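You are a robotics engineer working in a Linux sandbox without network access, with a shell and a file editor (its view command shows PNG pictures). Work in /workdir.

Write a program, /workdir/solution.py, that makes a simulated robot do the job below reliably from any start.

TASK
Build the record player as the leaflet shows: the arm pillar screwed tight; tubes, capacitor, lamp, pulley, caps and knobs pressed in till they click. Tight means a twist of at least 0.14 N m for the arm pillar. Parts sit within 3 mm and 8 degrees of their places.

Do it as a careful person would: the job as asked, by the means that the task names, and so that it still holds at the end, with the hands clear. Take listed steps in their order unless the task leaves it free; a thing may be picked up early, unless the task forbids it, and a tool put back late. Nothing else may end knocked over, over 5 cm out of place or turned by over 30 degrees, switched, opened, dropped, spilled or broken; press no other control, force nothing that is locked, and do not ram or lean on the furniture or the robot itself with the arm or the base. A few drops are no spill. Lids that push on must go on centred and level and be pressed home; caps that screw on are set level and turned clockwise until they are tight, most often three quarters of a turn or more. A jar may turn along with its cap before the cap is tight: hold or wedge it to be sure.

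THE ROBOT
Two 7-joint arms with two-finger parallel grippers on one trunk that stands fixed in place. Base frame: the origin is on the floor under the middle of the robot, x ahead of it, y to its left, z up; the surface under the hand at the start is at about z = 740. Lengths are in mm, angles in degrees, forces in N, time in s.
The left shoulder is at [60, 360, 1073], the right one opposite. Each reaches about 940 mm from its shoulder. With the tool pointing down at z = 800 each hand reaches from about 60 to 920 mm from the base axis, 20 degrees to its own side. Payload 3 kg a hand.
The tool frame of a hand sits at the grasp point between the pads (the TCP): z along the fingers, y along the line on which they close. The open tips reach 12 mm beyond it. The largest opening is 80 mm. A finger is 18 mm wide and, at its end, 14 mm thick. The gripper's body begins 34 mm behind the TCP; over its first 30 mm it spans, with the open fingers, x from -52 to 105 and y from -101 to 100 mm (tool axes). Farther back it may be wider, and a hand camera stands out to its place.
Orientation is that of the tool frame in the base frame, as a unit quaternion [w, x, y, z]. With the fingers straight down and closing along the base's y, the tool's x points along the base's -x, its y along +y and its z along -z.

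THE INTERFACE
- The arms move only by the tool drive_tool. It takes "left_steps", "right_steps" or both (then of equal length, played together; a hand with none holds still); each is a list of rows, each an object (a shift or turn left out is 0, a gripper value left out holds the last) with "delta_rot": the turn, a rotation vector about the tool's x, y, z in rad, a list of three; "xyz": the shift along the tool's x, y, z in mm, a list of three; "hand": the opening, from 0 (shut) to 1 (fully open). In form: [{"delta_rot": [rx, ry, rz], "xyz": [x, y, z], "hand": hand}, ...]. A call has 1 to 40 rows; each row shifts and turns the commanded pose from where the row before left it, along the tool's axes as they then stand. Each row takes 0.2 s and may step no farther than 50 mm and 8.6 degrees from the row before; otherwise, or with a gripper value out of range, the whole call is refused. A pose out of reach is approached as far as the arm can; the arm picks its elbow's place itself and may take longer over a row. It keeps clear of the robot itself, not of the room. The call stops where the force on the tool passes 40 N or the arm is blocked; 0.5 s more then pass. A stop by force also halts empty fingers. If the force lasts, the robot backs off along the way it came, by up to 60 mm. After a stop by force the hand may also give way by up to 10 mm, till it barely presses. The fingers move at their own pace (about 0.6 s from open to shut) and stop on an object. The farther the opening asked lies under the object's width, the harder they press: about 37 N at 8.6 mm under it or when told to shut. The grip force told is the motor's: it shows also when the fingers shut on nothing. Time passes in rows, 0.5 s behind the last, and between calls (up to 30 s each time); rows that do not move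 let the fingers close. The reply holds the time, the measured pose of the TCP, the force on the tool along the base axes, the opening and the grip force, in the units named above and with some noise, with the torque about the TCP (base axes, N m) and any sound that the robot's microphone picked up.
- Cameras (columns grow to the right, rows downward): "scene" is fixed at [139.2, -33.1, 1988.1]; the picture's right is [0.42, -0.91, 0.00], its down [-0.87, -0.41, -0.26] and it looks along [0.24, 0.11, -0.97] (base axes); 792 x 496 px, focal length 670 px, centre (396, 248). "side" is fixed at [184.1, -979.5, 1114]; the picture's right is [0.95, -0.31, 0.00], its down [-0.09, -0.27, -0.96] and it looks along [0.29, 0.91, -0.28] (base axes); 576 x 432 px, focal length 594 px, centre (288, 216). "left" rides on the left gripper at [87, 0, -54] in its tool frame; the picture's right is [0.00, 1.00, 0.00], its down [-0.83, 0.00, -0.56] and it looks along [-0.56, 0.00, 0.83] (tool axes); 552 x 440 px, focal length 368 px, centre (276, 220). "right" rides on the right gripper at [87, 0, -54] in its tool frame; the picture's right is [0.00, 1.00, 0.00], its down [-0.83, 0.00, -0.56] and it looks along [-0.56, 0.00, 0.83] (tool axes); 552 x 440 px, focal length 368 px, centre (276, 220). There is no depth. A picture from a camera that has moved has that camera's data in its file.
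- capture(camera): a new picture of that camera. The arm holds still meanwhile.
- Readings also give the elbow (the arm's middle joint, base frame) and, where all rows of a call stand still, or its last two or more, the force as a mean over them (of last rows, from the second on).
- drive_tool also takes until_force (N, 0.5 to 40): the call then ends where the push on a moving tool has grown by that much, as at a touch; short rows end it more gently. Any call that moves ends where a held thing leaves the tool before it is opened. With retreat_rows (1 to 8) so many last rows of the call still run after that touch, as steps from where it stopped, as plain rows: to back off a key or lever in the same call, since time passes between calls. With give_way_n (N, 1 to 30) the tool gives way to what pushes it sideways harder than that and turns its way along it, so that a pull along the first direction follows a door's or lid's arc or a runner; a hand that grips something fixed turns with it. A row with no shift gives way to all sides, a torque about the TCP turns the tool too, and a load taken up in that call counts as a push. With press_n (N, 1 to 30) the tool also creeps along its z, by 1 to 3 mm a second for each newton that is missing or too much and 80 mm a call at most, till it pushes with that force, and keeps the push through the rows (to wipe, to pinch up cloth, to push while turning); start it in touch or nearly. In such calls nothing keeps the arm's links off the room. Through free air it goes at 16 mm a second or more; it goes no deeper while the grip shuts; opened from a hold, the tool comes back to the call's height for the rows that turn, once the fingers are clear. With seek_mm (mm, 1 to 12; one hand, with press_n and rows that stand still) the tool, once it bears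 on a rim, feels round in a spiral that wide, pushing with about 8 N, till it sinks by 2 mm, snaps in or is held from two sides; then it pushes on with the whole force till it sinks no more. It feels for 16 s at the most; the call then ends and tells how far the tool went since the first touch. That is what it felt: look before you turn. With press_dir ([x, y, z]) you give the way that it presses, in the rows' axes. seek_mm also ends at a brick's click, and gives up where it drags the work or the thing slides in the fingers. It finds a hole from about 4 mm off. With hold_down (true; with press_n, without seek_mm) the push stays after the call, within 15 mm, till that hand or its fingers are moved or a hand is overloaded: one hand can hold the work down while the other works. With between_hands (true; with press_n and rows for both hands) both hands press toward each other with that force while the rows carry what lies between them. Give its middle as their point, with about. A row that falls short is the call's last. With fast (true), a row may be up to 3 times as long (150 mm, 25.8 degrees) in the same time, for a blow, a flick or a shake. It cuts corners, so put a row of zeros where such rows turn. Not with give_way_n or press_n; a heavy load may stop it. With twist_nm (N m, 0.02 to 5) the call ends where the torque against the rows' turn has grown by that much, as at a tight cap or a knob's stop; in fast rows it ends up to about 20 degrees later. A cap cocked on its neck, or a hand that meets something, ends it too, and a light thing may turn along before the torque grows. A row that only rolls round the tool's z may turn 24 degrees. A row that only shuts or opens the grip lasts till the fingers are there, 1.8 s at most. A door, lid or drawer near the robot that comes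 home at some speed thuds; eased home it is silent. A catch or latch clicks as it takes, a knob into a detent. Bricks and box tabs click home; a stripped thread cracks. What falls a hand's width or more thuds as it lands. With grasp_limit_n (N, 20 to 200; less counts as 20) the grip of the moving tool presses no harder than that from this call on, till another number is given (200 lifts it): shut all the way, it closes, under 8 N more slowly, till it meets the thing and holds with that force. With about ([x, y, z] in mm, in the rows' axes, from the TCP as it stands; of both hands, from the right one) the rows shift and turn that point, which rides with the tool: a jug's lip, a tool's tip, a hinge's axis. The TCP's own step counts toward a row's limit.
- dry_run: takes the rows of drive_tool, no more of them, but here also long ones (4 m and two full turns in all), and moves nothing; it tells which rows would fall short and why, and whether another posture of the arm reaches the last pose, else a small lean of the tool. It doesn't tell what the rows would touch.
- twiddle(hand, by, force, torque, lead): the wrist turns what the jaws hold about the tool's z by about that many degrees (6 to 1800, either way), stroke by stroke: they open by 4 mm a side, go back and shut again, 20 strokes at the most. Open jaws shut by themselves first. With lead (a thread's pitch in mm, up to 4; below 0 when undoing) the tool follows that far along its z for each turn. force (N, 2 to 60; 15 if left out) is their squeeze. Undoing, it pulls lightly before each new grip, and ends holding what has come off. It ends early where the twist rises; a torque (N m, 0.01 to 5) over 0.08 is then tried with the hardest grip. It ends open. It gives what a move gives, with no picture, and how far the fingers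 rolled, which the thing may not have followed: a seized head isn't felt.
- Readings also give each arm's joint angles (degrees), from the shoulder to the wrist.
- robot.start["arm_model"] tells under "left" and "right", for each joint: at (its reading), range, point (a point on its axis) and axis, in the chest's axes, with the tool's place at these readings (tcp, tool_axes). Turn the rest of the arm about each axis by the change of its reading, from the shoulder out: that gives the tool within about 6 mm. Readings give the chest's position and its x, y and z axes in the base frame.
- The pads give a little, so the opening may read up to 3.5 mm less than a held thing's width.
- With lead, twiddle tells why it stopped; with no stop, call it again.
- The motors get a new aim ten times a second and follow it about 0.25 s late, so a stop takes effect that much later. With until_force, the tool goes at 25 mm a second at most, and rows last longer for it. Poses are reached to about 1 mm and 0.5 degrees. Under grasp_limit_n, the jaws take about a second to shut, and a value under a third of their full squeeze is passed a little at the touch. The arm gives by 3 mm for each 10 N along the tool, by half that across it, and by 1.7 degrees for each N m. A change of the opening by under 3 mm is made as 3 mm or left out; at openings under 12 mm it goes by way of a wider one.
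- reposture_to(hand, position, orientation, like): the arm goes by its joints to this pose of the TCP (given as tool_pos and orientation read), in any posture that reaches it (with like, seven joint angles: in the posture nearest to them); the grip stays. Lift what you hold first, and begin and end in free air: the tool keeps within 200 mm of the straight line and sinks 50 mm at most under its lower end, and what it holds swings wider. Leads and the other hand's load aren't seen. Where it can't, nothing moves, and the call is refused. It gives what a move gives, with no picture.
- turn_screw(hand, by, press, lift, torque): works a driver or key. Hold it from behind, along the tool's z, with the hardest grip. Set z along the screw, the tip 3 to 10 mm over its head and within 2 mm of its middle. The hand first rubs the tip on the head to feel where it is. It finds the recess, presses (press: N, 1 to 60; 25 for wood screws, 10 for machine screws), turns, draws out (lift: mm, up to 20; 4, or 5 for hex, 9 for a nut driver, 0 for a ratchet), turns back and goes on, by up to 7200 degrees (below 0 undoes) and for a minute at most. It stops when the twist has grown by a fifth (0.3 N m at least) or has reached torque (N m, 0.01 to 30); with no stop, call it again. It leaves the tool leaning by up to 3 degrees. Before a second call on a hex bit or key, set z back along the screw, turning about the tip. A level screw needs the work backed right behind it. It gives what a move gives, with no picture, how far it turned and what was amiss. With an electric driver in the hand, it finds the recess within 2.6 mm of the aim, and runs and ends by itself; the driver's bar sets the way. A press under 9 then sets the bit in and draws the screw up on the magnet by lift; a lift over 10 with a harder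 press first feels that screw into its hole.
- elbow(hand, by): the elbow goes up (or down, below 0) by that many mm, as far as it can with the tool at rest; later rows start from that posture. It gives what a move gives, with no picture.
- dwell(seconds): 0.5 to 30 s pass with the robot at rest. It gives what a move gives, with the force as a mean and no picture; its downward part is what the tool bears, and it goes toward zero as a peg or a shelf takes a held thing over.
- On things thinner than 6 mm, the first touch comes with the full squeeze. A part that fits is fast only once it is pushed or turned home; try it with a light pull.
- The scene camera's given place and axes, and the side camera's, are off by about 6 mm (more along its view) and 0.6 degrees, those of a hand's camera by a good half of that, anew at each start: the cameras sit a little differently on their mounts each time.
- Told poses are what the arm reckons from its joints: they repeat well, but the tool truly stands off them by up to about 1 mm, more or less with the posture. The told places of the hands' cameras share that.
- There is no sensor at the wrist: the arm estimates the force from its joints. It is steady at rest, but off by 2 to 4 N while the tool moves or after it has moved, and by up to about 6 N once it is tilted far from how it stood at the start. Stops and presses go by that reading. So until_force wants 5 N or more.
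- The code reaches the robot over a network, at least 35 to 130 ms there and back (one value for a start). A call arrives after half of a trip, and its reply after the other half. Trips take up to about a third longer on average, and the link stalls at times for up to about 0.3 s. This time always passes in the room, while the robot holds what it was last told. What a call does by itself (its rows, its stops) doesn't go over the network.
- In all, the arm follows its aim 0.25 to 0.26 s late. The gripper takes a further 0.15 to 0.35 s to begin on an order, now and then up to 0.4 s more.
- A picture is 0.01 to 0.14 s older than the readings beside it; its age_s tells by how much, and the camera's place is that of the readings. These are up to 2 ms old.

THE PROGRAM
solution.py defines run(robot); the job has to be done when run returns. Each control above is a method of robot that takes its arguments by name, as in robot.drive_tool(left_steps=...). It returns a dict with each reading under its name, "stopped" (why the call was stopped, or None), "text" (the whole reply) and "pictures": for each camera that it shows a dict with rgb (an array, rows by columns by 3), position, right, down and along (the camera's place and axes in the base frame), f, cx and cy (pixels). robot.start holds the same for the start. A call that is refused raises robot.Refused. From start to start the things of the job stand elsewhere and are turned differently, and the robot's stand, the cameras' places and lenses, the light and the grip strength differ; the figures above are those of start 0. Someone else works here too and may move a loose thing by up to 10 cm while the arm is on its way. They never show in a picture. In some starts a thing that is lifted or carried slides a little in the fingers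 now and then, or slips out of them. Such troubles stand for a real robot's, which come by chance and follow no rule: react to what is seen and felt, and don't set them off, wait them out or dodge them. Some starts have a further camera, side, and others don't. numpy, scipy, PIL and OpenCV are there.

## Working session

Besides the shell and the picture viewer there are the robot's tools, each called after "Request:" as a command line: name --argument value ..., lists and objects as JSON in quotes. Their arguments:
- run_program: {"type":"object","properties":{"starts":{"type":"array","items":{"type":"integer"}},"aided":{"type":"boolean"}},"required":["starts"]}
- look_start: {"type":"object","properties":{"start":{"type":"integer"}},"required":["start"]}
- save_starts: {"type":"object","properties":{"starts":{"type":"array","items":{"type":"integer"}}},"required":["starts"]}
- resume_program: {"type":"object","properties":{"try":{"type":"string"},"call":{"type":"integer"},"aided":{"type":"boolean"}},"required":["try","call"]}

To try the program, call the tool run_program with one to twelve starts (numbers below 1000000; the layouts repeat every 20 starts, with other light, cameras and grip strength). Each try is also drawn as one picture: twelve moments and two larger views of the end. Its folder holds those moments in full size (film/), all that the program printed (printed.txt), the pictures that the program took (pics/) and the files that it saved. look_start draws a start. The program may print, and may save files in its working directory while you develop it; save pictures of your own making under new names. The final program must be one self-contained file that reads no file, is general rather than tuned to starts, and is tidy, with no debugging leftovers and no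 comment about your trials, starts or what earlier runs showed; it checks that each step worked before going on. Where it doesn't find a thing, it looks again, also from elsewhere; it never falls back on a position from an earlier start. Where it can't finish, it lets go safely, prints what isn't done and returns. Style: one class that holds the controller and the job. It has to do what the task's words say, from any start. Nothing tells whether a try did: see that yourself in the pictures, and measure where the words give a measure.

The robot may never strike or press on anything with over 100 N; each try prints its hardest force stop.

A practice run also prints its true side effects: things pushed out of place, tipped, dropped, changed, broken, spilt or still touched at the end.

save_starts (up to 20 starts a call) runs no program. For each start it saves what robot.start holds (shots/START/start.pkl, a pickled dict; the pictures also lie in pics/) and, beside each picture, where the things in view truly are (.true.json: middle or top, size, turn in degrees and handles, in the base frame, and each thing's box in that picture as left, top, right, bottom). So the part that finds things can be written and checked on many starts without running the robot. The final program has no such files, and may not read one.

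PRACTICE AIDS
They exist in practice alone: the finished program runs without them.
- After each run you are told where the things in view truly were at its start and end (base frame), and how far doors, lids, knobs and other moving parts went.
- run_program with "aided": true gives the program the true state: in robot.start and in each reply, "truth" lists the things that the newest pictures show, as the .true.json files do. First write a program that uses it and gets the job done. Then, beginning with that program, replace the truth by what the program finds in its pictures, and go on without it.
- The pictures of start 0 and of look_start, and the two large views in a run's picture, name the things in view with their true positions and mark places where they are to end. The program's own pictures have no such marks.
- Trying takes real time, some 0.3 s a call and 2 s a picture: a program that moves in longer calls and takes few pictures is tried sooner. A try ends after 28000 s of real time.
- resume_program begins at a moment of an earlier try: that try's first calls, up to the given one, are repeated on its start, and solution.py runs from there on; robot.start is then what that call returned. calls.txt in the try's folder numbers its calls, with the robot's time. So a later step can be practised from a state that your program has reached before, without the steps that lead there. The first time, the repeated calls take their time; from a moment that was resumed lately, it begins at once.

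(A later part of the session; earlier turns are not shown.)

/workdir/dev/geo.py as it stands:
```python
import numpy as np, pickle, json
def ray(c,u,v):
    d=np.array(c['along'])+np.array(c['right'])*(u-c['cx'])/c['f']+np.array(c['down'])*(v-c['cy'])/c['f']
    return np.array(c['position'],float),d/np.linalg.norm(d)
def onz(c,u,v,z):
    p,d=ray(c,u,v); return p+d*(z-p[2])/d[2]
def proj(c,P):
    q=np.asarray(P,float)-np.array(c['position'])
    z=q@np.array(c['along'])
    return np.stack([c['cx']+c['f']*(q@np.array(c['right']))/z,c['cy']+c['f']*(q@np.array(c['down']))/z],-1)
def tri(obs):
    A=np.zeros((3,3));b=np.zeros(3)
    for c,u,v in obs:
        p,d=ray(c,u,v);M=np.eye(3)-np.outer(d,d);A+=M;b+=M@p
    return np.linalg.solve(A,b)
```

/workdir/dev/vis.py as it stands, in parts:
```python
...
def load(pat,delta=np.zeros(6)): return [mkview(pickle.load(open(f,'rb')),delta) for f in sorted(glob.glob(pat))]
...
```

```bash
cd /workdir && cat dev/base.py dev/kin.py dev/e4.py dev/vis.py dev/findtest.py dev/show.py
```

```text
import numpy as np, pickle, json, math
from scipy.spatial.transform import Rotation as Rot
np.set_printoptions(precision=2,suppress=True,linewidth=160)
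CAM=np.array([87.,0,-54]); CAMR=np.array([[0,1,0],[-0.8274,0,-0.5616],[-0.5616,0,0.8274]]).T
def Rz(d): return Rot.from_euler('z',d,degrees=True).as_matrix()
def Ry(d): return Rot.from_euler('y',d,degrees=True).as_matrix()
def Rx(d): return Rot.from_euler('x',d,degrees=True).as_matrix()
DOWN=np.diag([-1.,1,-1])
def unit(v): v=np.asarray(v,float); return v/np.linalg.norm(v)
class B:
    def __init__(s,robot):
        s.r=robot; s.last=robot.start; s.n=0; s.verbose=False; s.shots=[]
    def pose(s,h):
        q=s.last[h+'_orientation']
        return np.array(s.last[h+'_tool_pos'],float),Rot.from_quat([q[1],q[2],q[3],q[0]]).as_matrix()
    def rows(s,p0,R0,p1,R1,step=45,turn=8,hand=None):
        rv=Rot.from_matrix(R0.T@R1).as_rotvec()
        n=max(1,math.ceil(np.linalg.norm(p1-p0)/step),math.ceil(np.degrees(np.linalg.norm(rv))/turn))
        out=[];R=R0
        for i in range(n):
            row=dict(xyz=(R.T@(p1-p0)/n).tolist(),delta_rot=(rv/n).tolist())
            if hand is not None: row['hand']=hand
            out.append(row); R=R@Rot.from_rotvec(rv/n).as_matrix()
        return out
    def drive(s,h,rows,**k):
        s.last=s.r.drive_tool(**{h+'_steps':rows},**k); return s.last
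    def move(s,h,p,R=None,step=45,turn=8,hand=None,**k):
        p0,R0=s.pose(h); R=R0 if R is None else R; p=np.array(p,float)
        rows=s.rows(p0,R0,p,R,step,turn,hand)
        for i in range(0,len(rows),40):
            r=s.drive(h,rows[i:i+40],**k)
            if r['stopped']: print('STOPPED',r['stopped'][:150]); break
        p1,R1=s.pose(h)
        if (np.linalg.norm(p1-p)>3 and not k) or s.verbose: print(h,'move',p,'err',p1-p,np.degrees(Rot.from_matrix(R.T@R1).as_rotvec()),'F',r[h+'_contact_force'],'q',r[h+'_joint angles'],'t',r['time'])
        return r
    def campose(s,target,dist,R):
        along=R@CAMR[:,2]
        return np.array(target)-along*dist-R@CAM
    def shot(s,cam,tag):
        r=s.r.capture(camera=cam)
        pic=r['pictures'][cam]
        d=dict(pic); d['tag']=tag; d['cam']=cam; d['truth']=r.get('truth')
        for h in('left','right'):
            d['pose_'+h]=s.pose(h); d[h+'_w']=s.last[h+'_grip_width']
        s.shots.append(d)
        pickle.dump(d,open(f'shot_{len(s.shots):03d}_{tag}.pkl','wb'))
        return d
def skew(a):
    return np.array([[0,-a[2],a[1]],[a[2],0,-a[0]],[-a[1],a[0],0.]])
class Kin:
    def __init__(s,start,h):
        m=start['arm_model'][h]; c=np.array(start['chest position'],float)
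        s.at=np.radians(m['at']); s.lim=np.radians(m['range'])
        s.P=np.array(m['point'])+c; s.A=np.array([unit(a) for a in m['axis']])
        s.tcp=np.array(m['tcp'])+c; s.R0=Rot.from_matrix(np.array(m['tool_axes']).T).as_matrix()
        s.K=np.array([skew(a) for a in s.A]); s.K2=s.K@s.K; s.h=h
    def fk(s,q):
        q=np.atleast_2d(q); n=len(q); R=np.tile(np.eye(3),(n,1,1)); t=np.zeros((n,3)); P=[];A=[]
        for j in range(7):
            P.append(R@s.P[j]+t); A.append(R@s.A[j])
            d=(q[:,j]-s.at[j])[:,None,None]
            Rj=np.eye(3)+np.sin(d)*s.K[j]+(1-np.cos(d))*s.K2[j]
            R=R@Rj; t=P[-1]-R@s.P[j]
        return R@s.tcp+t,R@s.R0,np.stack(P,1),np.stack(A,1)
    def ik(s,p,R,q0=None,iters=60,pull=0.1):
        p=np.atleast_2d(p).astype(float); R=np.reshape(R,(-1,3,3)); n=len(p)
        if q0 is None:
            az=np.arctan2(p[:,1]-s.P[0][1],p[:,0]-s.P[0][0])
            q=np.tile(np.radians([0,25,0,105,0,55,0.]),(n,1)); q[:,0]=az*s.A[0][2]
            _,Rq,_,A=s.fk(q)
            M=np.swapaxes(Rq,1,2)@R
            tw=np.arctan2(M[:,1,0]-M[:,0,1],M[:,0,0]+M[:,1,1])*np.sign(np.einsum('ni,ni->n',A[:,6],Rq[:,:,2]))
            mid=s.lim[6].mean(); q[:,6]=(tw-mid+np.pi)%(2*np.pi)-np.pi+mid
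        else: q=np.array(np.broadcast_to(q0,(n,7)),float)
        for it in range(iters):
            t,Rq,P,A=s.fk(q)
            e=np.concatenate([(p-t)/300,Rot.from_matrix(R@np.swapaxes(Rq,1,2)).as_rotvec()],1)
            J=np.concatenate([np.cross(A,t[:,None]-P)/300,A],2).swapaxes(1,2)
            Ji=J.swapaxes(1,2)@np.linalg.inv(J@J.swapaxes(1,2)+1e-3*np.eye(6))
            g=np.zeros_like(q); g[:,2]=-q[:,2]; g[:,4]=-.3*q[:,4]
            g*=pull*(it<iters-8)
            dq=(Ji@(e-(J@g[...,None])[...,0])[...,None])[...,0]+g
            dq/=np.maximum(1,np.abs(dq).max(1)/.3)[:,None]
            q=np.clip(q+dq,s.lim[:,0],s.lim[:,1])
        t,Rq,_,_=s.fk(q)
        err=np.linalg.norm(p-t,axis=1)+300*np.linalg.norm(Rot.from_matrix(R@np.swapaxes(Rq,1,2)).as_rotvec(),axis=1)
        return q,err
def quat(R):
    q=Rot.from_matrix(R).as_quat(); return [float(q[3]),float(q[0]),float(q[1]),float(q[2])]
def repost(b,h,p,R,q=None):
    if not hasattr(b,'kin'): b.kin={k:Kin(b.r.start if 'arm_model' in b.r.start else MODEL,k) for k in('left','right')}
    if q is None:
        q,err=b.kin[h].ik(p,R); q=q[0]
        if err[0]>2: print('IK fail',h,p,np.degrees(q),err)
    t0=b.last['time']
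    try: b.last=b.r.reposture_to(hand=h,position=[float(x) for x in p],orientation=quat(R),like=np.degrees(q).tolist())
    except b.r.Refused as e:
        print('REFUSED',h,p,np.degrees(q),e); return None
    p1,R1=b.pose(h)
    if b.verbose or b.last['stopped']: print(h,'repost',np.array(p),'err',p1-p,np.degrees(Rot.from_matrix(R.T@R1).as_rotvec()),'q',np.degrees(q).round(),'dq',(np.array(b.last[h+'_joint angles'])-np.degrees(q)).round(),'dt %.1f'%(b.last['time']-t0),b.last['stopped'])
    return b.last
def run(robot):
    b=B(robot)
    for h,s in(('left',1),('right',-1)):
        p,R=b.pose(h); b.move(h,[p[0],p[1],1090],R)
        R=Ry(20)@DOWN
        repost(b,h,[450,s*450,1080],R)
    for h,s in(('left',1),('right',-1)):
        for x,y,tilt,yaw in((570,470,12,0),(540,150,12,-15),(420,150,32,-15),(420,470,32,0)):
            R=Rz(yaw*s)@Ry(tilt)@DOWN
            p=np.array([x,s*y,1150])-R@CAM
            if repost(b,h,p,R): b.shot(h,'sv')
import sys,glob,pickle,copy,time
sys.path.insert(0,'/workdir/dev')
from PIL import Image
from show import grid
exec(open('/workdir/src/00_head.py').read())
exec(open('/workdir/src/10_models.py').read())
exec('class V:\n'+open('/workdir/src/20_vision.py').read()+open('/workdir/src/30_find.py').read()+'''    def things(s): return [t for t in [s.deck,s.leaflet] if t]+s.loose
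''')
np.set_printoptions(precision=2,suppress=True,linewidth=170)
v=V(); v.table=740.
def fingers(w,pad=(-9,9,-6,12,10,14.5)):
    x0,x1,z0,z1,t,t2=pad
    return [b for s in(-1,1) for b in(box((x0,x1),sorted((s*w/2,s*(w/2+t))),(z0,z1),BLACK),box((x0,x1),sorted((s*(w/2+t),s*(w/2+t2))),(z0,z1),STEEL),box((-10.5,10.5),sorted((s*(w/2+11),s*(w/2+26))),(-34,z0),STEEL))]
def mkview(d,delta=np.zeros(6)):
    rgb=d['rgb'].astype('f4')
    R=np.array([d['right'],d['down'],d['along']]).T; R=Rotation.from_matrix(R).as_matrix()
    tp,tR=d['pose_'+d['cam']]
    w=Record(rgb=rgb,log=np.log(rgb+8),smooth=cv2.GaussianBlur(rgb,(0,0),1.5)+8,f=d['f'],centre=np.array([d['cx']-.5,d['cy']-.5]),p0=np.array(d['position'],float),R0=R,hand=d['cam'],tool=(tp,tR),width=d[d['cam']+'_w'],tag=d['tag'],truth=d['truth'])
    w.fingers=Record(shape=fingers(w.width),p=tp,R=tR)
    setcam(w,delta); return w
def setcam(w,delta):
    w.p=w.p0+w.R0@delta[:3]; w.R=w.R0@spin(np.radians(delta[3:6]))
def load(pat,delta=np.zeros(6)): return [mkview(pickle.load(open(f,'rb')),delta) for f in sorted(glob.glob(pat))]
def draw(w,things,others=[],s=2,crop=None):
    im=cv2.resize(w.rgb.astype('u1'),None,fx=s,fy=s,interpolation=cv2.INTER_CUBIC)
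    allp=[]
    for t in things:
        e=v.edges(w,t,[o for o in things+others+[w.fingers] if o is not t])
        if not len(e.pixels): continue
        off,st=v.match(w,e,2); allp.append(e.pixels)
        for p,o,k in zip(e.pixels,off,st):
            cv2.circle(im,tuple(np.round(((p+.5)*s-.5)*16).astype(int)),14,(0,255,0) if abs(o)<1 and k>.08 else (255,0,0),-1,cv2.LINE_AA,4)
    if crop and allp:
        c=(np.vstack(allp).min(0)+np.vstack(allp).max(0))/2*s
        im=cv2.getRectSubPix(im,(crop,crop),(float(round(c[0])),float(round(c[1]))))
    return im
def adjust(x,prior,model,n_views,reaches=(6,4,3,2,2,1.5),verbose=True):
    """model(x,k)->(view,thing,others); x refined by edge matches"""
    x=np.array(x,float); x0=x.copy(); prior=np.array(prior,float)
    for reach in reaches:
        Js,rs,ws=[],[],[]
        for k in range(n_views):
            w,t,o=model(x,k); e=v.edges(w,t,o)
            if not len(e.pixels): continue
            off,st=v.match(w,e,reach)
            eye=(w.p-t.p)@t.R; lo,hi=v.bounds(t.shape); step=3*np.linalg.norm(eye-(lo+hi)/2)/w.f
            n0=len(v.outline(t.shape,eye,step)[0])
            J=np.zeros((len(off),len(x)))
            for i in np.flatnonzero(prior>0):
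                for h in(1e-4,-1e-4):
                    y=x.copy(); y[i]+=h; w2,t2,_=model(y,k)
                    L=v.outline(t2.shape,(w2.p-t2.p)@t2.R,step)[0]
                    if len(L)==n0:
                        J[:,i]=((v.project(w2,L[e.index]@t2.R.T+t2.p)-e.pixels)*e.normals).sum(1)/h; break
            Js.append(J*prior); rs.append(off); ws.append(np.clip((st-.05)/.25,0,1))
        J=np.vstack(Js); r=np.concatenate(rs); tr=np.concatenate(ws); d=np.zeros(len(x)); tot=np.where(prior>0,(x-x0)/np.maximum(prior,1e-9),0)
        for width in reach*np.array([1,.6,.4,.3,.3]):
            wt=tr/(1+((r-J@d)/width)**2)**2
            H=J.T@(J*wt[:,None])+np.eye(len(x)); d=np.linalg.solve(H,J.T@(wt*r)-tot)
        x+=d*prior
        res=r-J@d
    if verbose: print('n',len(r),'rms',np.sqrt((wt*res**2).sum()/wt.sum()),'inl',np.mean((np.abs(res)<1)&(tr>0)))
    return x,np.sqrt(np.diag(np.linalg.inv(H)))*prior
from vis import *
TN={'output transformer':'transformer','platter bearing':'bearing','motor pulley':'pulley','amplifier tube':'tube','pilot lamp':'lamp'}
def calib(W,deck):
    hs=['left','right']
    def model(x,k):
        w=copy.copy(W[k]); i=hs.index(w.hand); setcam(w,x[6*i:6*i+6])
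        return w,Record(shape=DECK,p=x[12:15],R=turn('z',x[15])),[w.fingers]
    x=np.r_[np.zeros(12),deck.p,math.degrees(math.atan2(deck.R[1,0],deck.R[0,0]))]
    x,_=adjust(x,[.3,.3,.3,.04,.04,.04]*2+[3,3,.05,2],model,len(W),(8,5,3,2),False)
    for w in W: i=hs.index(w.hand); setcam(w,x[6*i:6*i+6])
    deck.p=x[12:15]; deck.R=turn('z',x[15]); return x
for s in sys.argv[1:]:
    t0=time.time()
    W=load(f'runs/006_start{s}/shot*'); v.loose=[]; v.leaflet=None
    v.deck=v.find_deck(W); x=calib(W,v.deck); v.leaflet=v.find_leaflet(W); L=v.leaflet
    print('start',s,'deck',x[12:],'leaflet',None if L is None else (L.p-v.deck.p,Rotation.from_matrix(L.R).as_euler('ZYX',degrees=True)),round(time.time()-t0))
    for w in W: v.balance(w,v.things())
    known=v.things(); out=[]
    for n in KINDS:
        c=v.candidates(W,n,[v.usual_pose(n)],known); want=2 if n in('tube','control knob') else 1
        tr=[t for t in W[0].truth if TN.get(t['name'],t['name'])==n]; txt=n+':'
        for p in c:
            if v.overlap(p,v.things()): continue
            if want:
                v.loose.append(p); want-=1
                lo,hi=v.bounds(p.shape); ctr=p.p+p.R@((lo+hi)/2)
                e=min([np.linalg.norm(ctr[:2]-t['centre'][:2]) for t in tr] or [-1])
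                txt+=' %.2f(e%.0f)'%(p.sure,e)
            else: txt+=' next %.2f'%p.sure; break
        out.append(txt+(' MISSING' if want else ''))
    print('  ','; '.join(out),round(time.time()-t0))
    Image.fromarray(grid([draw(w,v.things(),s=1) for w in W],4)).save(f'view/f{s}.png')
import sys,pickle,numpy as np,cv2
from PIL import Image
def grid(ims,cols):
    h=max(i.shape[0] for i in ims);w=max(i.shape[1] for i in ims)
    rows=(len(ims)+cols-1)//cols
    G=np.zeros((rows*h,cols*w,3),np.uint8)
    for k,i in enumerate(ims): G[k//cols*h:k//cols*h+i.shape[0],k%cols*w:k%cols*w+i.shape[1]]=i
    return G
if __name__=='__main__':
    out,cols,scale,rot=sys.argv[1],int(sys.argv[2]),float(sys.argv[3]),int(sys.argv[4])
    ims=[]
    for f in sys.argv[5:]:
        im=pickle.load(open(f,'rb'))['rgb'] if f.endswith('pkl') else np.array(Image.open(f).convert('RGB'))
        if rot: im=im[::-1,::-1]
        im=cv2.resize(np.ascontiguousarray(im),None,fx=scale,fy=scale,interpolation=cv2.INTER_CUBIC if scale>=1 else cv2.INTER_AREA)
        cv2.putText(im,f.split('/')[-1][:-4],(4,14),0,.45,(255,255,0),1)
        ims.append(im)
    Image.fromarray(grid(ims,cols)).save(out)
```

```bash
cd /workdir && ls runs runs/003_start0 runs/004_start0 runs/006_start0 start0/pics view && python3 -c "
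import pickle,numpy as np
d=pickle.load(open('shots/0/start.pkl','rb'))
print(d.keys())
import json
print(json.dumps(d['arm_model'],indent=0).replace('\n',' '))
print(d['text'][:1500])
"; cat shots/0/pics/*scene*.true.json | head -c 2500
```

```text
runs:
002_start0
003_start0
004_start0
005_start0
006_start0
006_start1
006_start2
006_start3
006_start4
006_start5
006_start6
006_start7
006_start8
006_start9

runs/003_start0:
calls.txt
film
film.png
pics
printed.txt
shot_001_leaf.pkl
shot_002_leaf0_0.pkl
shot_003_leaf0_1.pkl
shot_004_leaf0_2.pkl
shot_005_leaf0_3.pkl
shot_006_leaf1_3.pkl
shot_007_leaf1_2.pkl
shot_008_leaf1_1.pkl
shot_009_leaf1_0.pkl
shot_010_leaf2_0.pkl
shot_011_leaf2_1.pkl
shot_012_leaf2_2.pkl
shot_013_leaf2_3.pkl
shot_014_deck.pkl
shot_015_deck420_-10.pkl
shot_016_deck420_100.pkl
shot_017_deck420_210.pkl
shot_018_deck540_-10.pkl
shot_019_deck540_100.pkl
shot_020_deck540_210.pkl
shot_021_obl540_210.pkl
shot_022_obl540_100.pkl
shot_023_obl540_-10.pkl
shot_024_obl420_-10.pkl
shot_025_obl420_100.pkl
shot_026_obl420_210.pkl
solution.py

runs/004_start0:
calls.txt
film
film.png
pics
printed.txt
shot_001_output_transformer_0.pkl
shot_002_output_transformer_1.pkl
shot_003_output_transformer_2.pkl
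shot_004_arm_rest_0.pkl
shot_005_arm_rest_1.pkl
shot_006_arm_rest_2.pkl
shot_007_tone_armA_0.pkl
shot_008_tone_armA_1.pkl
shot_009_tone_armA_2.pkl
shot_010_tone_armB_0.pkl
shot_011_tone_armB_1.pkl
shot_012_tone_armB_2.pkl
shot_013_counterweight_0.pkl
shot_014_counterweight_1.pkl
shot_015_counterweight_2.pkl
shot_016_capacitor_0.pkl
shot_017_capacitor_1.pkl
shot_018_capacitor_2.pkl
shot_019_pilot_lamp_0.pkl
shot_020_pilot_lamp_1.pkl
shot_021_pilot_lamp_2.pkl
shot_022_arm_pillar_0.pkl
shot_023_arm_pillar_1.pkl
shot_024_arm_pillar_2.pkl
shot_025_pivot_cap_0.pkl
shot_026_pivot_cap_1.pkl
shot_027_pivot_cap_2.pkl
shot_028_control_knob_0.pkl
shot_029_control_knob_1.pkl
shot_030_control_knob_2.pkl
shot_031_speed_knob_0.pkl
shot_032_speed_knob_1.pkl
shot_033_speed_knob_2.pkl
shot_034_idler_wheel_0.pkl
shot_035_idler_wheel_1.pkl
shot_036_idler_wheel_2.pkl
shot_037_platter_bearing_0.pkl
shot_038_platter_bearing_1.pkl
shot_039_platter_bearing_2.pkl
shot_040_platter_0.pkl
shot_041_platter_1.pkl
shot_042_platter_2.pkl
shot_043_motor_pulley_0.pkl
shot_044_motor_pulley_1.pkl
shot_045_motor_pulley_2.pkl
shot_046_spindle_cap_0.pkl
shot_047_spindle_cap_1.pkl
shot_048_spindle_cap_2.pkl
shot_049_amplifier_tube_0.pkl
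shot_050_amplifier_tube_1.pkl
shot_051_amplifier_tube_2.pkl
shot_052_amplifier_tube_0.pkl
shot_053_amplifier_tube_1.pkl
shot_054_amplifier_tube_2.pkl
solution.py

runs/006_start0:
calls.txt
film
film.png
pics
printed.txt
shot_001_sv.pkl
shot_002_sv.pkl
shot_003_sv.pkl
shot_004_sv.pkl
shot_005_sv.pkl
shot_006_sv.pkl
shot_007_sv.pkl
shot_008_sv.pkl
solution.py

start0/pics:
000_left.json
000_left.png
000_right.json
000_right.png
000_scene.json
000_scene.png
000_side.json
000_side.png

view:
a.png
b.png
c.png
f0.png
f1.png
f2.png
f3.png
f4.png
f5.png
f6.png
f7.png
f8.png
f9.png
m0.png
m1.png
m2.png
m3.png
m4.png
dict_keys(['stopped', 'text', 'time', 'left_tool_pos', 'left_orientation', 'left_contact_force', 'left_wrist_torque', 'left_grip_width', 'left_grasp_force', 'left_joint angles', 'left_elbow', 'right_tool_pos', 'right_orientation', 'right_contact_force', 'right_wrist_torque', 'right_grip_width', 'right_grasp_force', 'right_joint angles', 'right_elbow', 'chest position', 'chest axes', 'pictures', 'arm_model'])
{ "left": { "at": [ 2.23, -23.94, 1.32, 142.67, 0.69, 61.28, 3.25 ], "range": [ [ -164.0, 164.0 ], [ -99.0, 99.0 ], [ -164.0, 164.0 ], [ 6.0, 174.0 ], [ -164.0, 164.0 ], [ -33.0, 179.0 ], [ -209.0, 119.0 ] ], "point": [ [ 60.0, 360.0, 0.0 ], [ 60.0, 360.0, 0.0 ], [ -68.1, 365.0, 288.8 ], [ 7.1, 360.2, 322.3 ], [ 382.9, 338.6, 210.0 ], [ 382.9, 338.6, 210.0 ], [ 470.7, 333.7, 103.0 ] ], "axis": [ [ 0.0, 0.0, -1.0 ], [ 0.0389, 0.9992, 0.0 ], [ 0.4055, -0.0158, -0.914 ], [ 0.0599, 0.9982, 0.0094 ], [ -0.8756, 0.0481, 0.4807 ], [ 0.0542, 0.9985, -0.0012 ], [ 0.0003, 0.0012, 1.0 ] ], "slides": [ false, false, false, false, false, false, false ], "tcp": [ 470.7, 333.6, 3.0 ], "tool_axes": [ [ -1.0, -0.0026, 0.0003 ], [ -0.0026, 1.0, -0.0012 ], [ -0.0003, -0.0012, -1.0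 ] ] }, "right": { "at": [ 36.87, -12.14, 5.66, 132.6, 1.38, 59.46, 41.73 ], "range": [ [ -164.0, 164.0 ], [ -99.0, 99.0 ], [ -164.0, 164.0 ], [ 6.0, 174.0 ], [ -164.0, 164.0 ], [ -33.0, 179.0 ], [ -209.0, 119.0 ] ], "point": [ [ 60.0, -360.0, 0.0 ], [ 60.0, -360.0, 0.0 ], [ 6.8, -399.9, 308.9 ], [ 66.1, -345.2, 326.2 ], [ 343.1, -95.8, 202.3 ], [ 343.1, -95.8, 202.3 ], [ 408.8, -37.2, 95.4 ] ], "axis": [ [ 0.0, 0.0, 1.0 ], [ -0.6, 0.8, 0.0 ], [ -0.1683, -0.1262, 0.9776 ], [ -0.6742, 0.7383, -0.0207 ], [ 0.6433, 0.5732, -0.5076 ], [ -0.6652, 0.7466, 0.0001 ], [ 0.0003, 0.0004, -1.0 ] ], "slides": [ false, false, false, false, false, false, false ], "tcp": [ 408.9, -37.2, -4.6 ], "tool_axes": [ [ -1.0, 0.0004, -0.0003 ], [ 0.0004, 1.0, 0.0004 ], [ 0.0003, 0.0004, -1.0 ] ] } }
time: 0.0
left_tool_pos: [470.7, 333.5, 1075.9]
left_orientation: [0.0, -0.001, 1.0, -0.001]
left_contact_force: [0.0, 0.0, 0.0]
left_wrist_torque: [0.0, 0.0, 0.0]
left_grip_width: 80.1
left_grasp_force: 0.0
left_joint angles: [2.2, -23.9, 1.3, 142.7, 0.7, 61.3, 3.3]
left_elbow: [7.0, 360.0, 1394.9]
right_tool_pos: [409.0, -37.3, 1068.3]
right_orientation: [0.0, 0.0, 1.0, 0.0]
right_contact_force: [0.0, 0.0, 0.0]
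right_wrist_torque: [0.0, 0.0, 0.0]
right_grip_width: 80.1
right_grasp_force: 0.1
right_joint angles: [36.9, -12.1, 5.7, 132.6, 1.4, 59.5, 41.7]
right_elbow: [65.9, -344.9, 1399.3]
chest position: [-0.0, 0.0, 1073.0]
chest axes: [[1.0, 0.0, 0.0], [0.0, 1.0, 0.0], [0.0, 0.0, 1.0]]
{"time_s": 0.0, "things": [{"name": "idler wheel", "centre": [317.0, 572.0, 745.0], "size": [41.0, 41.0, 11.0], "yaw": -54.0, "tilt": 0, "foot_top_z": [740.0, 751.0]}, {"name": "platter bearing", "centre": [353.0, 457.0, 750.0], "size": [22.0, 22.0, 21.0], "yaw": -75.0, "tilt": 0, "foot_top_z": [740.0, 761.0], "box": [203, 210, 217, 224]}, {"name": "platter", "centre": [630.0, 482.0, 760.0], "size": [175.0, 175.0, 40.0], "yaw": 54.0, "tilt": 0, "foot_top_z": [740.0, 780.0], "box": [276, 55, 308, 90]}, {"name": "output transformer", "centre": [434.0, -296.0, 760.0], "size": [40.0, 34.0, 40.0], "yaw": 157.0, "tilt": 0, "foot_top_z": [740.0, 780.0], "box": [575, 328, 605, 355]}, {"name": "arm rest", "centre": [645.0, -321.0, 762.0], "size": [26.0, 14.0, 44.0], "yaw": -128.0, "tilt": 0, "foot_top_z": [740.0, 784.0], "box": [634, 234, 654, 252]}, {"name": "tone arm", "centre": [575.0, -212.0, 753.0], "size": [24.0, 218.0, 26.0], "yaw": -92.0, "tilt": 0, "foot_top_z": [740.0, 766.0], "box": [575, 207, 598, 255]}, {"name": "counterweight", "centre": [624.0, -410.0, 747.0], "size": [24.0, 24.0, 15.0], "yaw": 156.0, "tilt": 0, "foot_top_z": [740.0, 755.0], "box": [674, 269, 689, 283]}, {"name": "motor pulley", "centre": [357.0, 310.0, 749.0], "size": [16.0, 16.0, 18.0], "yaw": 47.0, "tilt": 0, "foot_top_z": [740.0, 758.0], "box": [274, 241, 284, 251]}, {"name": "spindle cap", "centre": [409.0, 346.0, 748.0], "size": [32.0, 32.0, 16.0], "yaw": 93.0, "tilt": 0, "foot_top_z": [740.0, 756.0], "box": [266, 206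, 283, 224]}, {"name": "amplifier tube", "centre": [408.0, 563.0, 755.0], "size": [31.0, 31.0, 73.0], "yaw": 145.0, "tilt": 94, "foot_top_z": [737.0, 773.0]}, {"name": "amplifier tube", "centre": [306.0, 213.0, 755.0], "size": [31.0, 31.0, 73.0], "yaw": -56.0, "tilt": 94, "foot_top_z": [737.0, 773.0], "box": [292, 281, 331, 300]}, {"name": "capacitor", "centre": [367.0, -182.0, 756.0], "size": [32.0, 32.0, 57.0], "yaw": 159.0, "tilt": 90, "foot_top_z": [740.0, 772.0], "box": [505, 332, 536, 363]}, {"name": "pilot lamp", "centre": [428.0, -117.0, 749.0], "size": [18.0, 18.0, 24.0], "yaw": 23.0, "tilt": 90, "foot_top_z": [740.0, 758.0]}, {"name": "arm pillar", "centre": [486.0, -425.0, 753.0], "size": [27.0, 27.0, 60.0], "yaw": -137.0, "tilt": 90, "foot_top_z": [740.0, 767.0], "box": [654, 327, 675, 361]}, {"name": "pivot cap", "centre": [533.0, -321.0, 748.0], "size": [22.0, 22.0, 17.0], "yaw": 133.0, "tilt": 0, "foot_top_z": [740.0, 757.0], "box": [614, 293, 628, 3
```

View /workdir/start0/pics/000_scene.png

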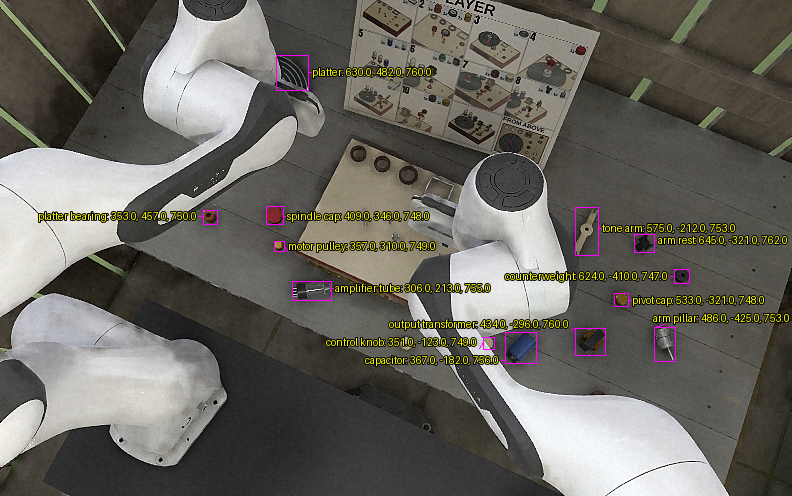

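View /workdir/start0/pics/000_side.png

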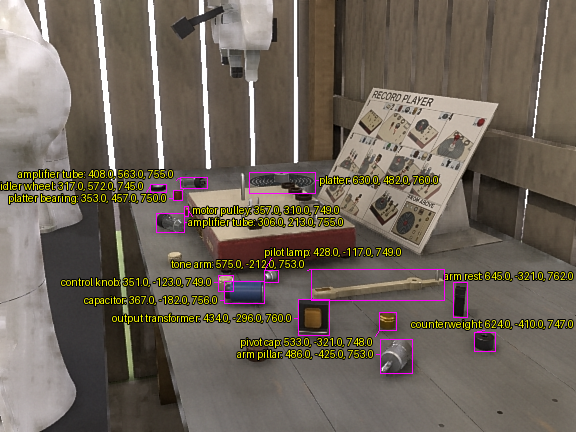

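```bash
cd /workdir && cat dev/rect.py dev/crops.py | head -70; python3 dev/show.py view/a.png 2 1.4 1 runs/003_start0/shot_016* runs/003_start0/shot_018* runs/003_start0/shot_022* runs/003_start0/shot_023*
```

```text
import sys,pickle,glob,numpy as np,cv2
sys.path.insert(0,'dev')
from geo import *
from PIL import Image
np.set_printoptions(precision=1,suppress=True)
S={int(f.split('shot_')[1][:3]):pickle.load(open(f,'rb')) for f in glob.glob('runs/003_start0/shot*pkl')}
def U(k,x,y,ox,oy): # from the 1.5x rotated montage
    return (S[k],552-(x-ox)/1.5,440-(y-oy)/1.5)
o={14:(0,0),15:(828,0),18:(0,660),19:(828,660),22:(0,0),23:(828,0),24:(0,660),25:(828,660)}
def T(name,*obs):
    ob=[U(k,x,y,*o[k]) for k,x,y in obs]; P=tri(ob)
    print(name,P,[np.round(proj(c,P)-[u,v],1).tolist() for c,u,v in ob])
T('corner BR',(14,697,548),(15,1411,542),(24,604,1157))
T('corner far R',(18,581,826),(22,801,222),(23,1377,222),(24,510,744))
T('stud top',(14,628,227),(18,448,1010),(22,765,303),(23,1279,301),(24,435,777))
T('lamp ring top',(14,516,275),(15,1082,52),(18,247,1094),(19,1437,1097),(22,597,378),(23,1091,378),(24,302,823),(25,1371,820))
T('cap ring',(14,346,168),(19,1127,902),(22,318,249),(25,1173,751))
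T('tube ring',(14,250,168),(19,952,902),(22,178,247),(25,1069,749))
T('spindle',(14,265,389),(22,33,492),(25,1037,791))
T('pulley',(14,358,343),(19,1148,1235),(22,300,482),(25,1173,857),(24,67,862))
T('idler',(14,396,383),(19,1218,1316),(22,376,556),(25,1221,881),(24,92,887),(15,836,234))
T('speed',(15,1076,190),(18,239,1253),(19,1446,1256),(22,640,509),(23,1054,509),(24,284,876),(25,1392,871))
T('tone',(15,1074,342),(14,518,439),(24,264,959),(25,1414,955))
T('vol',(15,1074,489),(14,519,519),(24,238,1069),(25,1445,1063))
T('rest',(15,1279,323),(14,626,427),(24,446,954),(25,1584,946))
T('frame',(14,459,176),(18,141,912),(19,1334,917),(22,486,258),(23,1026,258))
for n,(x,y) in dict(FL=(122,548),FR=(697,548),B=(400,129)).items(): print(n,onz(*U(14,x,y,0,0),790))
import sys,pickle,glob,numpy as np,cv2
sys.path.insert(0,'dev')
from geo import *; from show import grid
from PIL import Image
fs=sorted(glob.glob('runs/004_start0/shot*.pkl'))
ims=[]
for f in fs:
    d=pickle.load(open(f,'rb'))
    im=d['rgb'][220-110:220+110,276-120:276+120][::-1,::-1]
    im=cv2.resize(np.ascontiguousarray(im),None,fx=1.15,fy=1.15,interpolation=cv2.INTER_CUBIC)
    cv2.putText(im,f.split('/')[-1][5:-4],(4,14),0,.45,(255,255,0),1)
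    ims.append(im)
print(len(ims))
Image.fromarray(grid(ims[:30],6)).save('view/a.png')
Image.fromarray(grid(ims[30:],6)).save('view/b.png')
```

View /workdir/view/a.png

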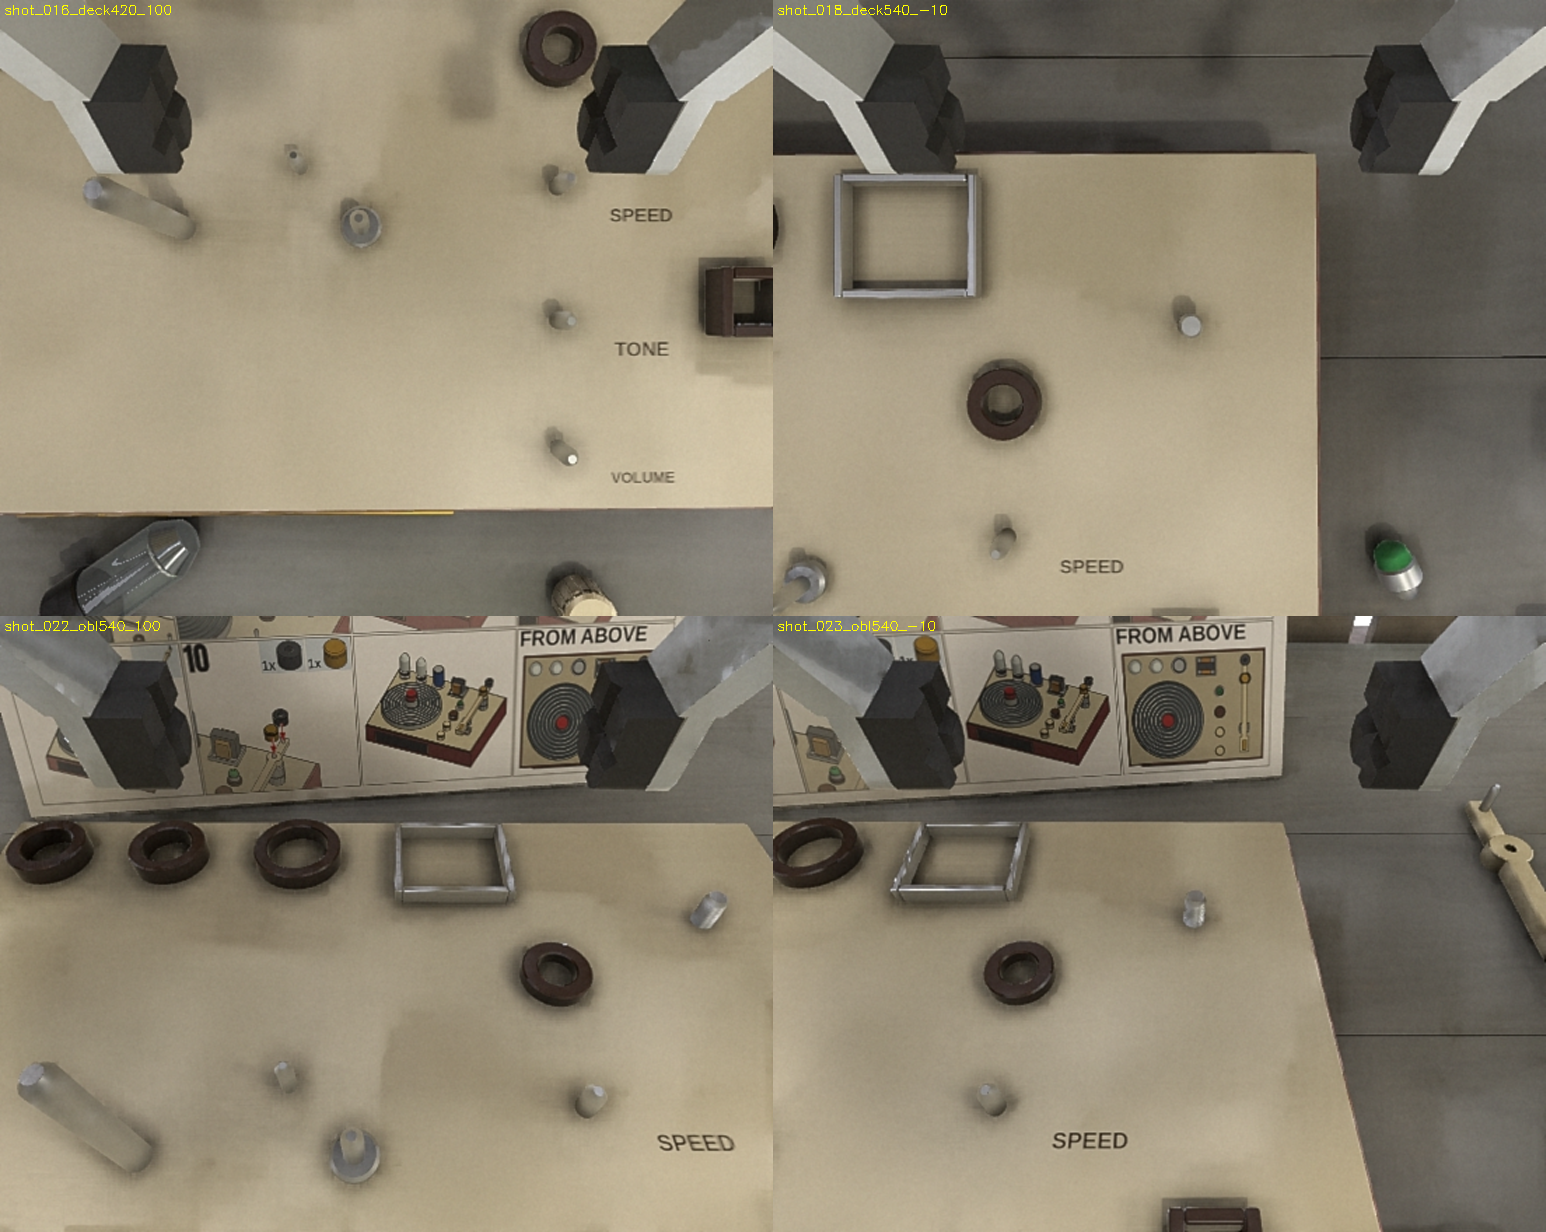

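```bash
cd /workdir && python3 dev/crops.py
```

```text
54
```

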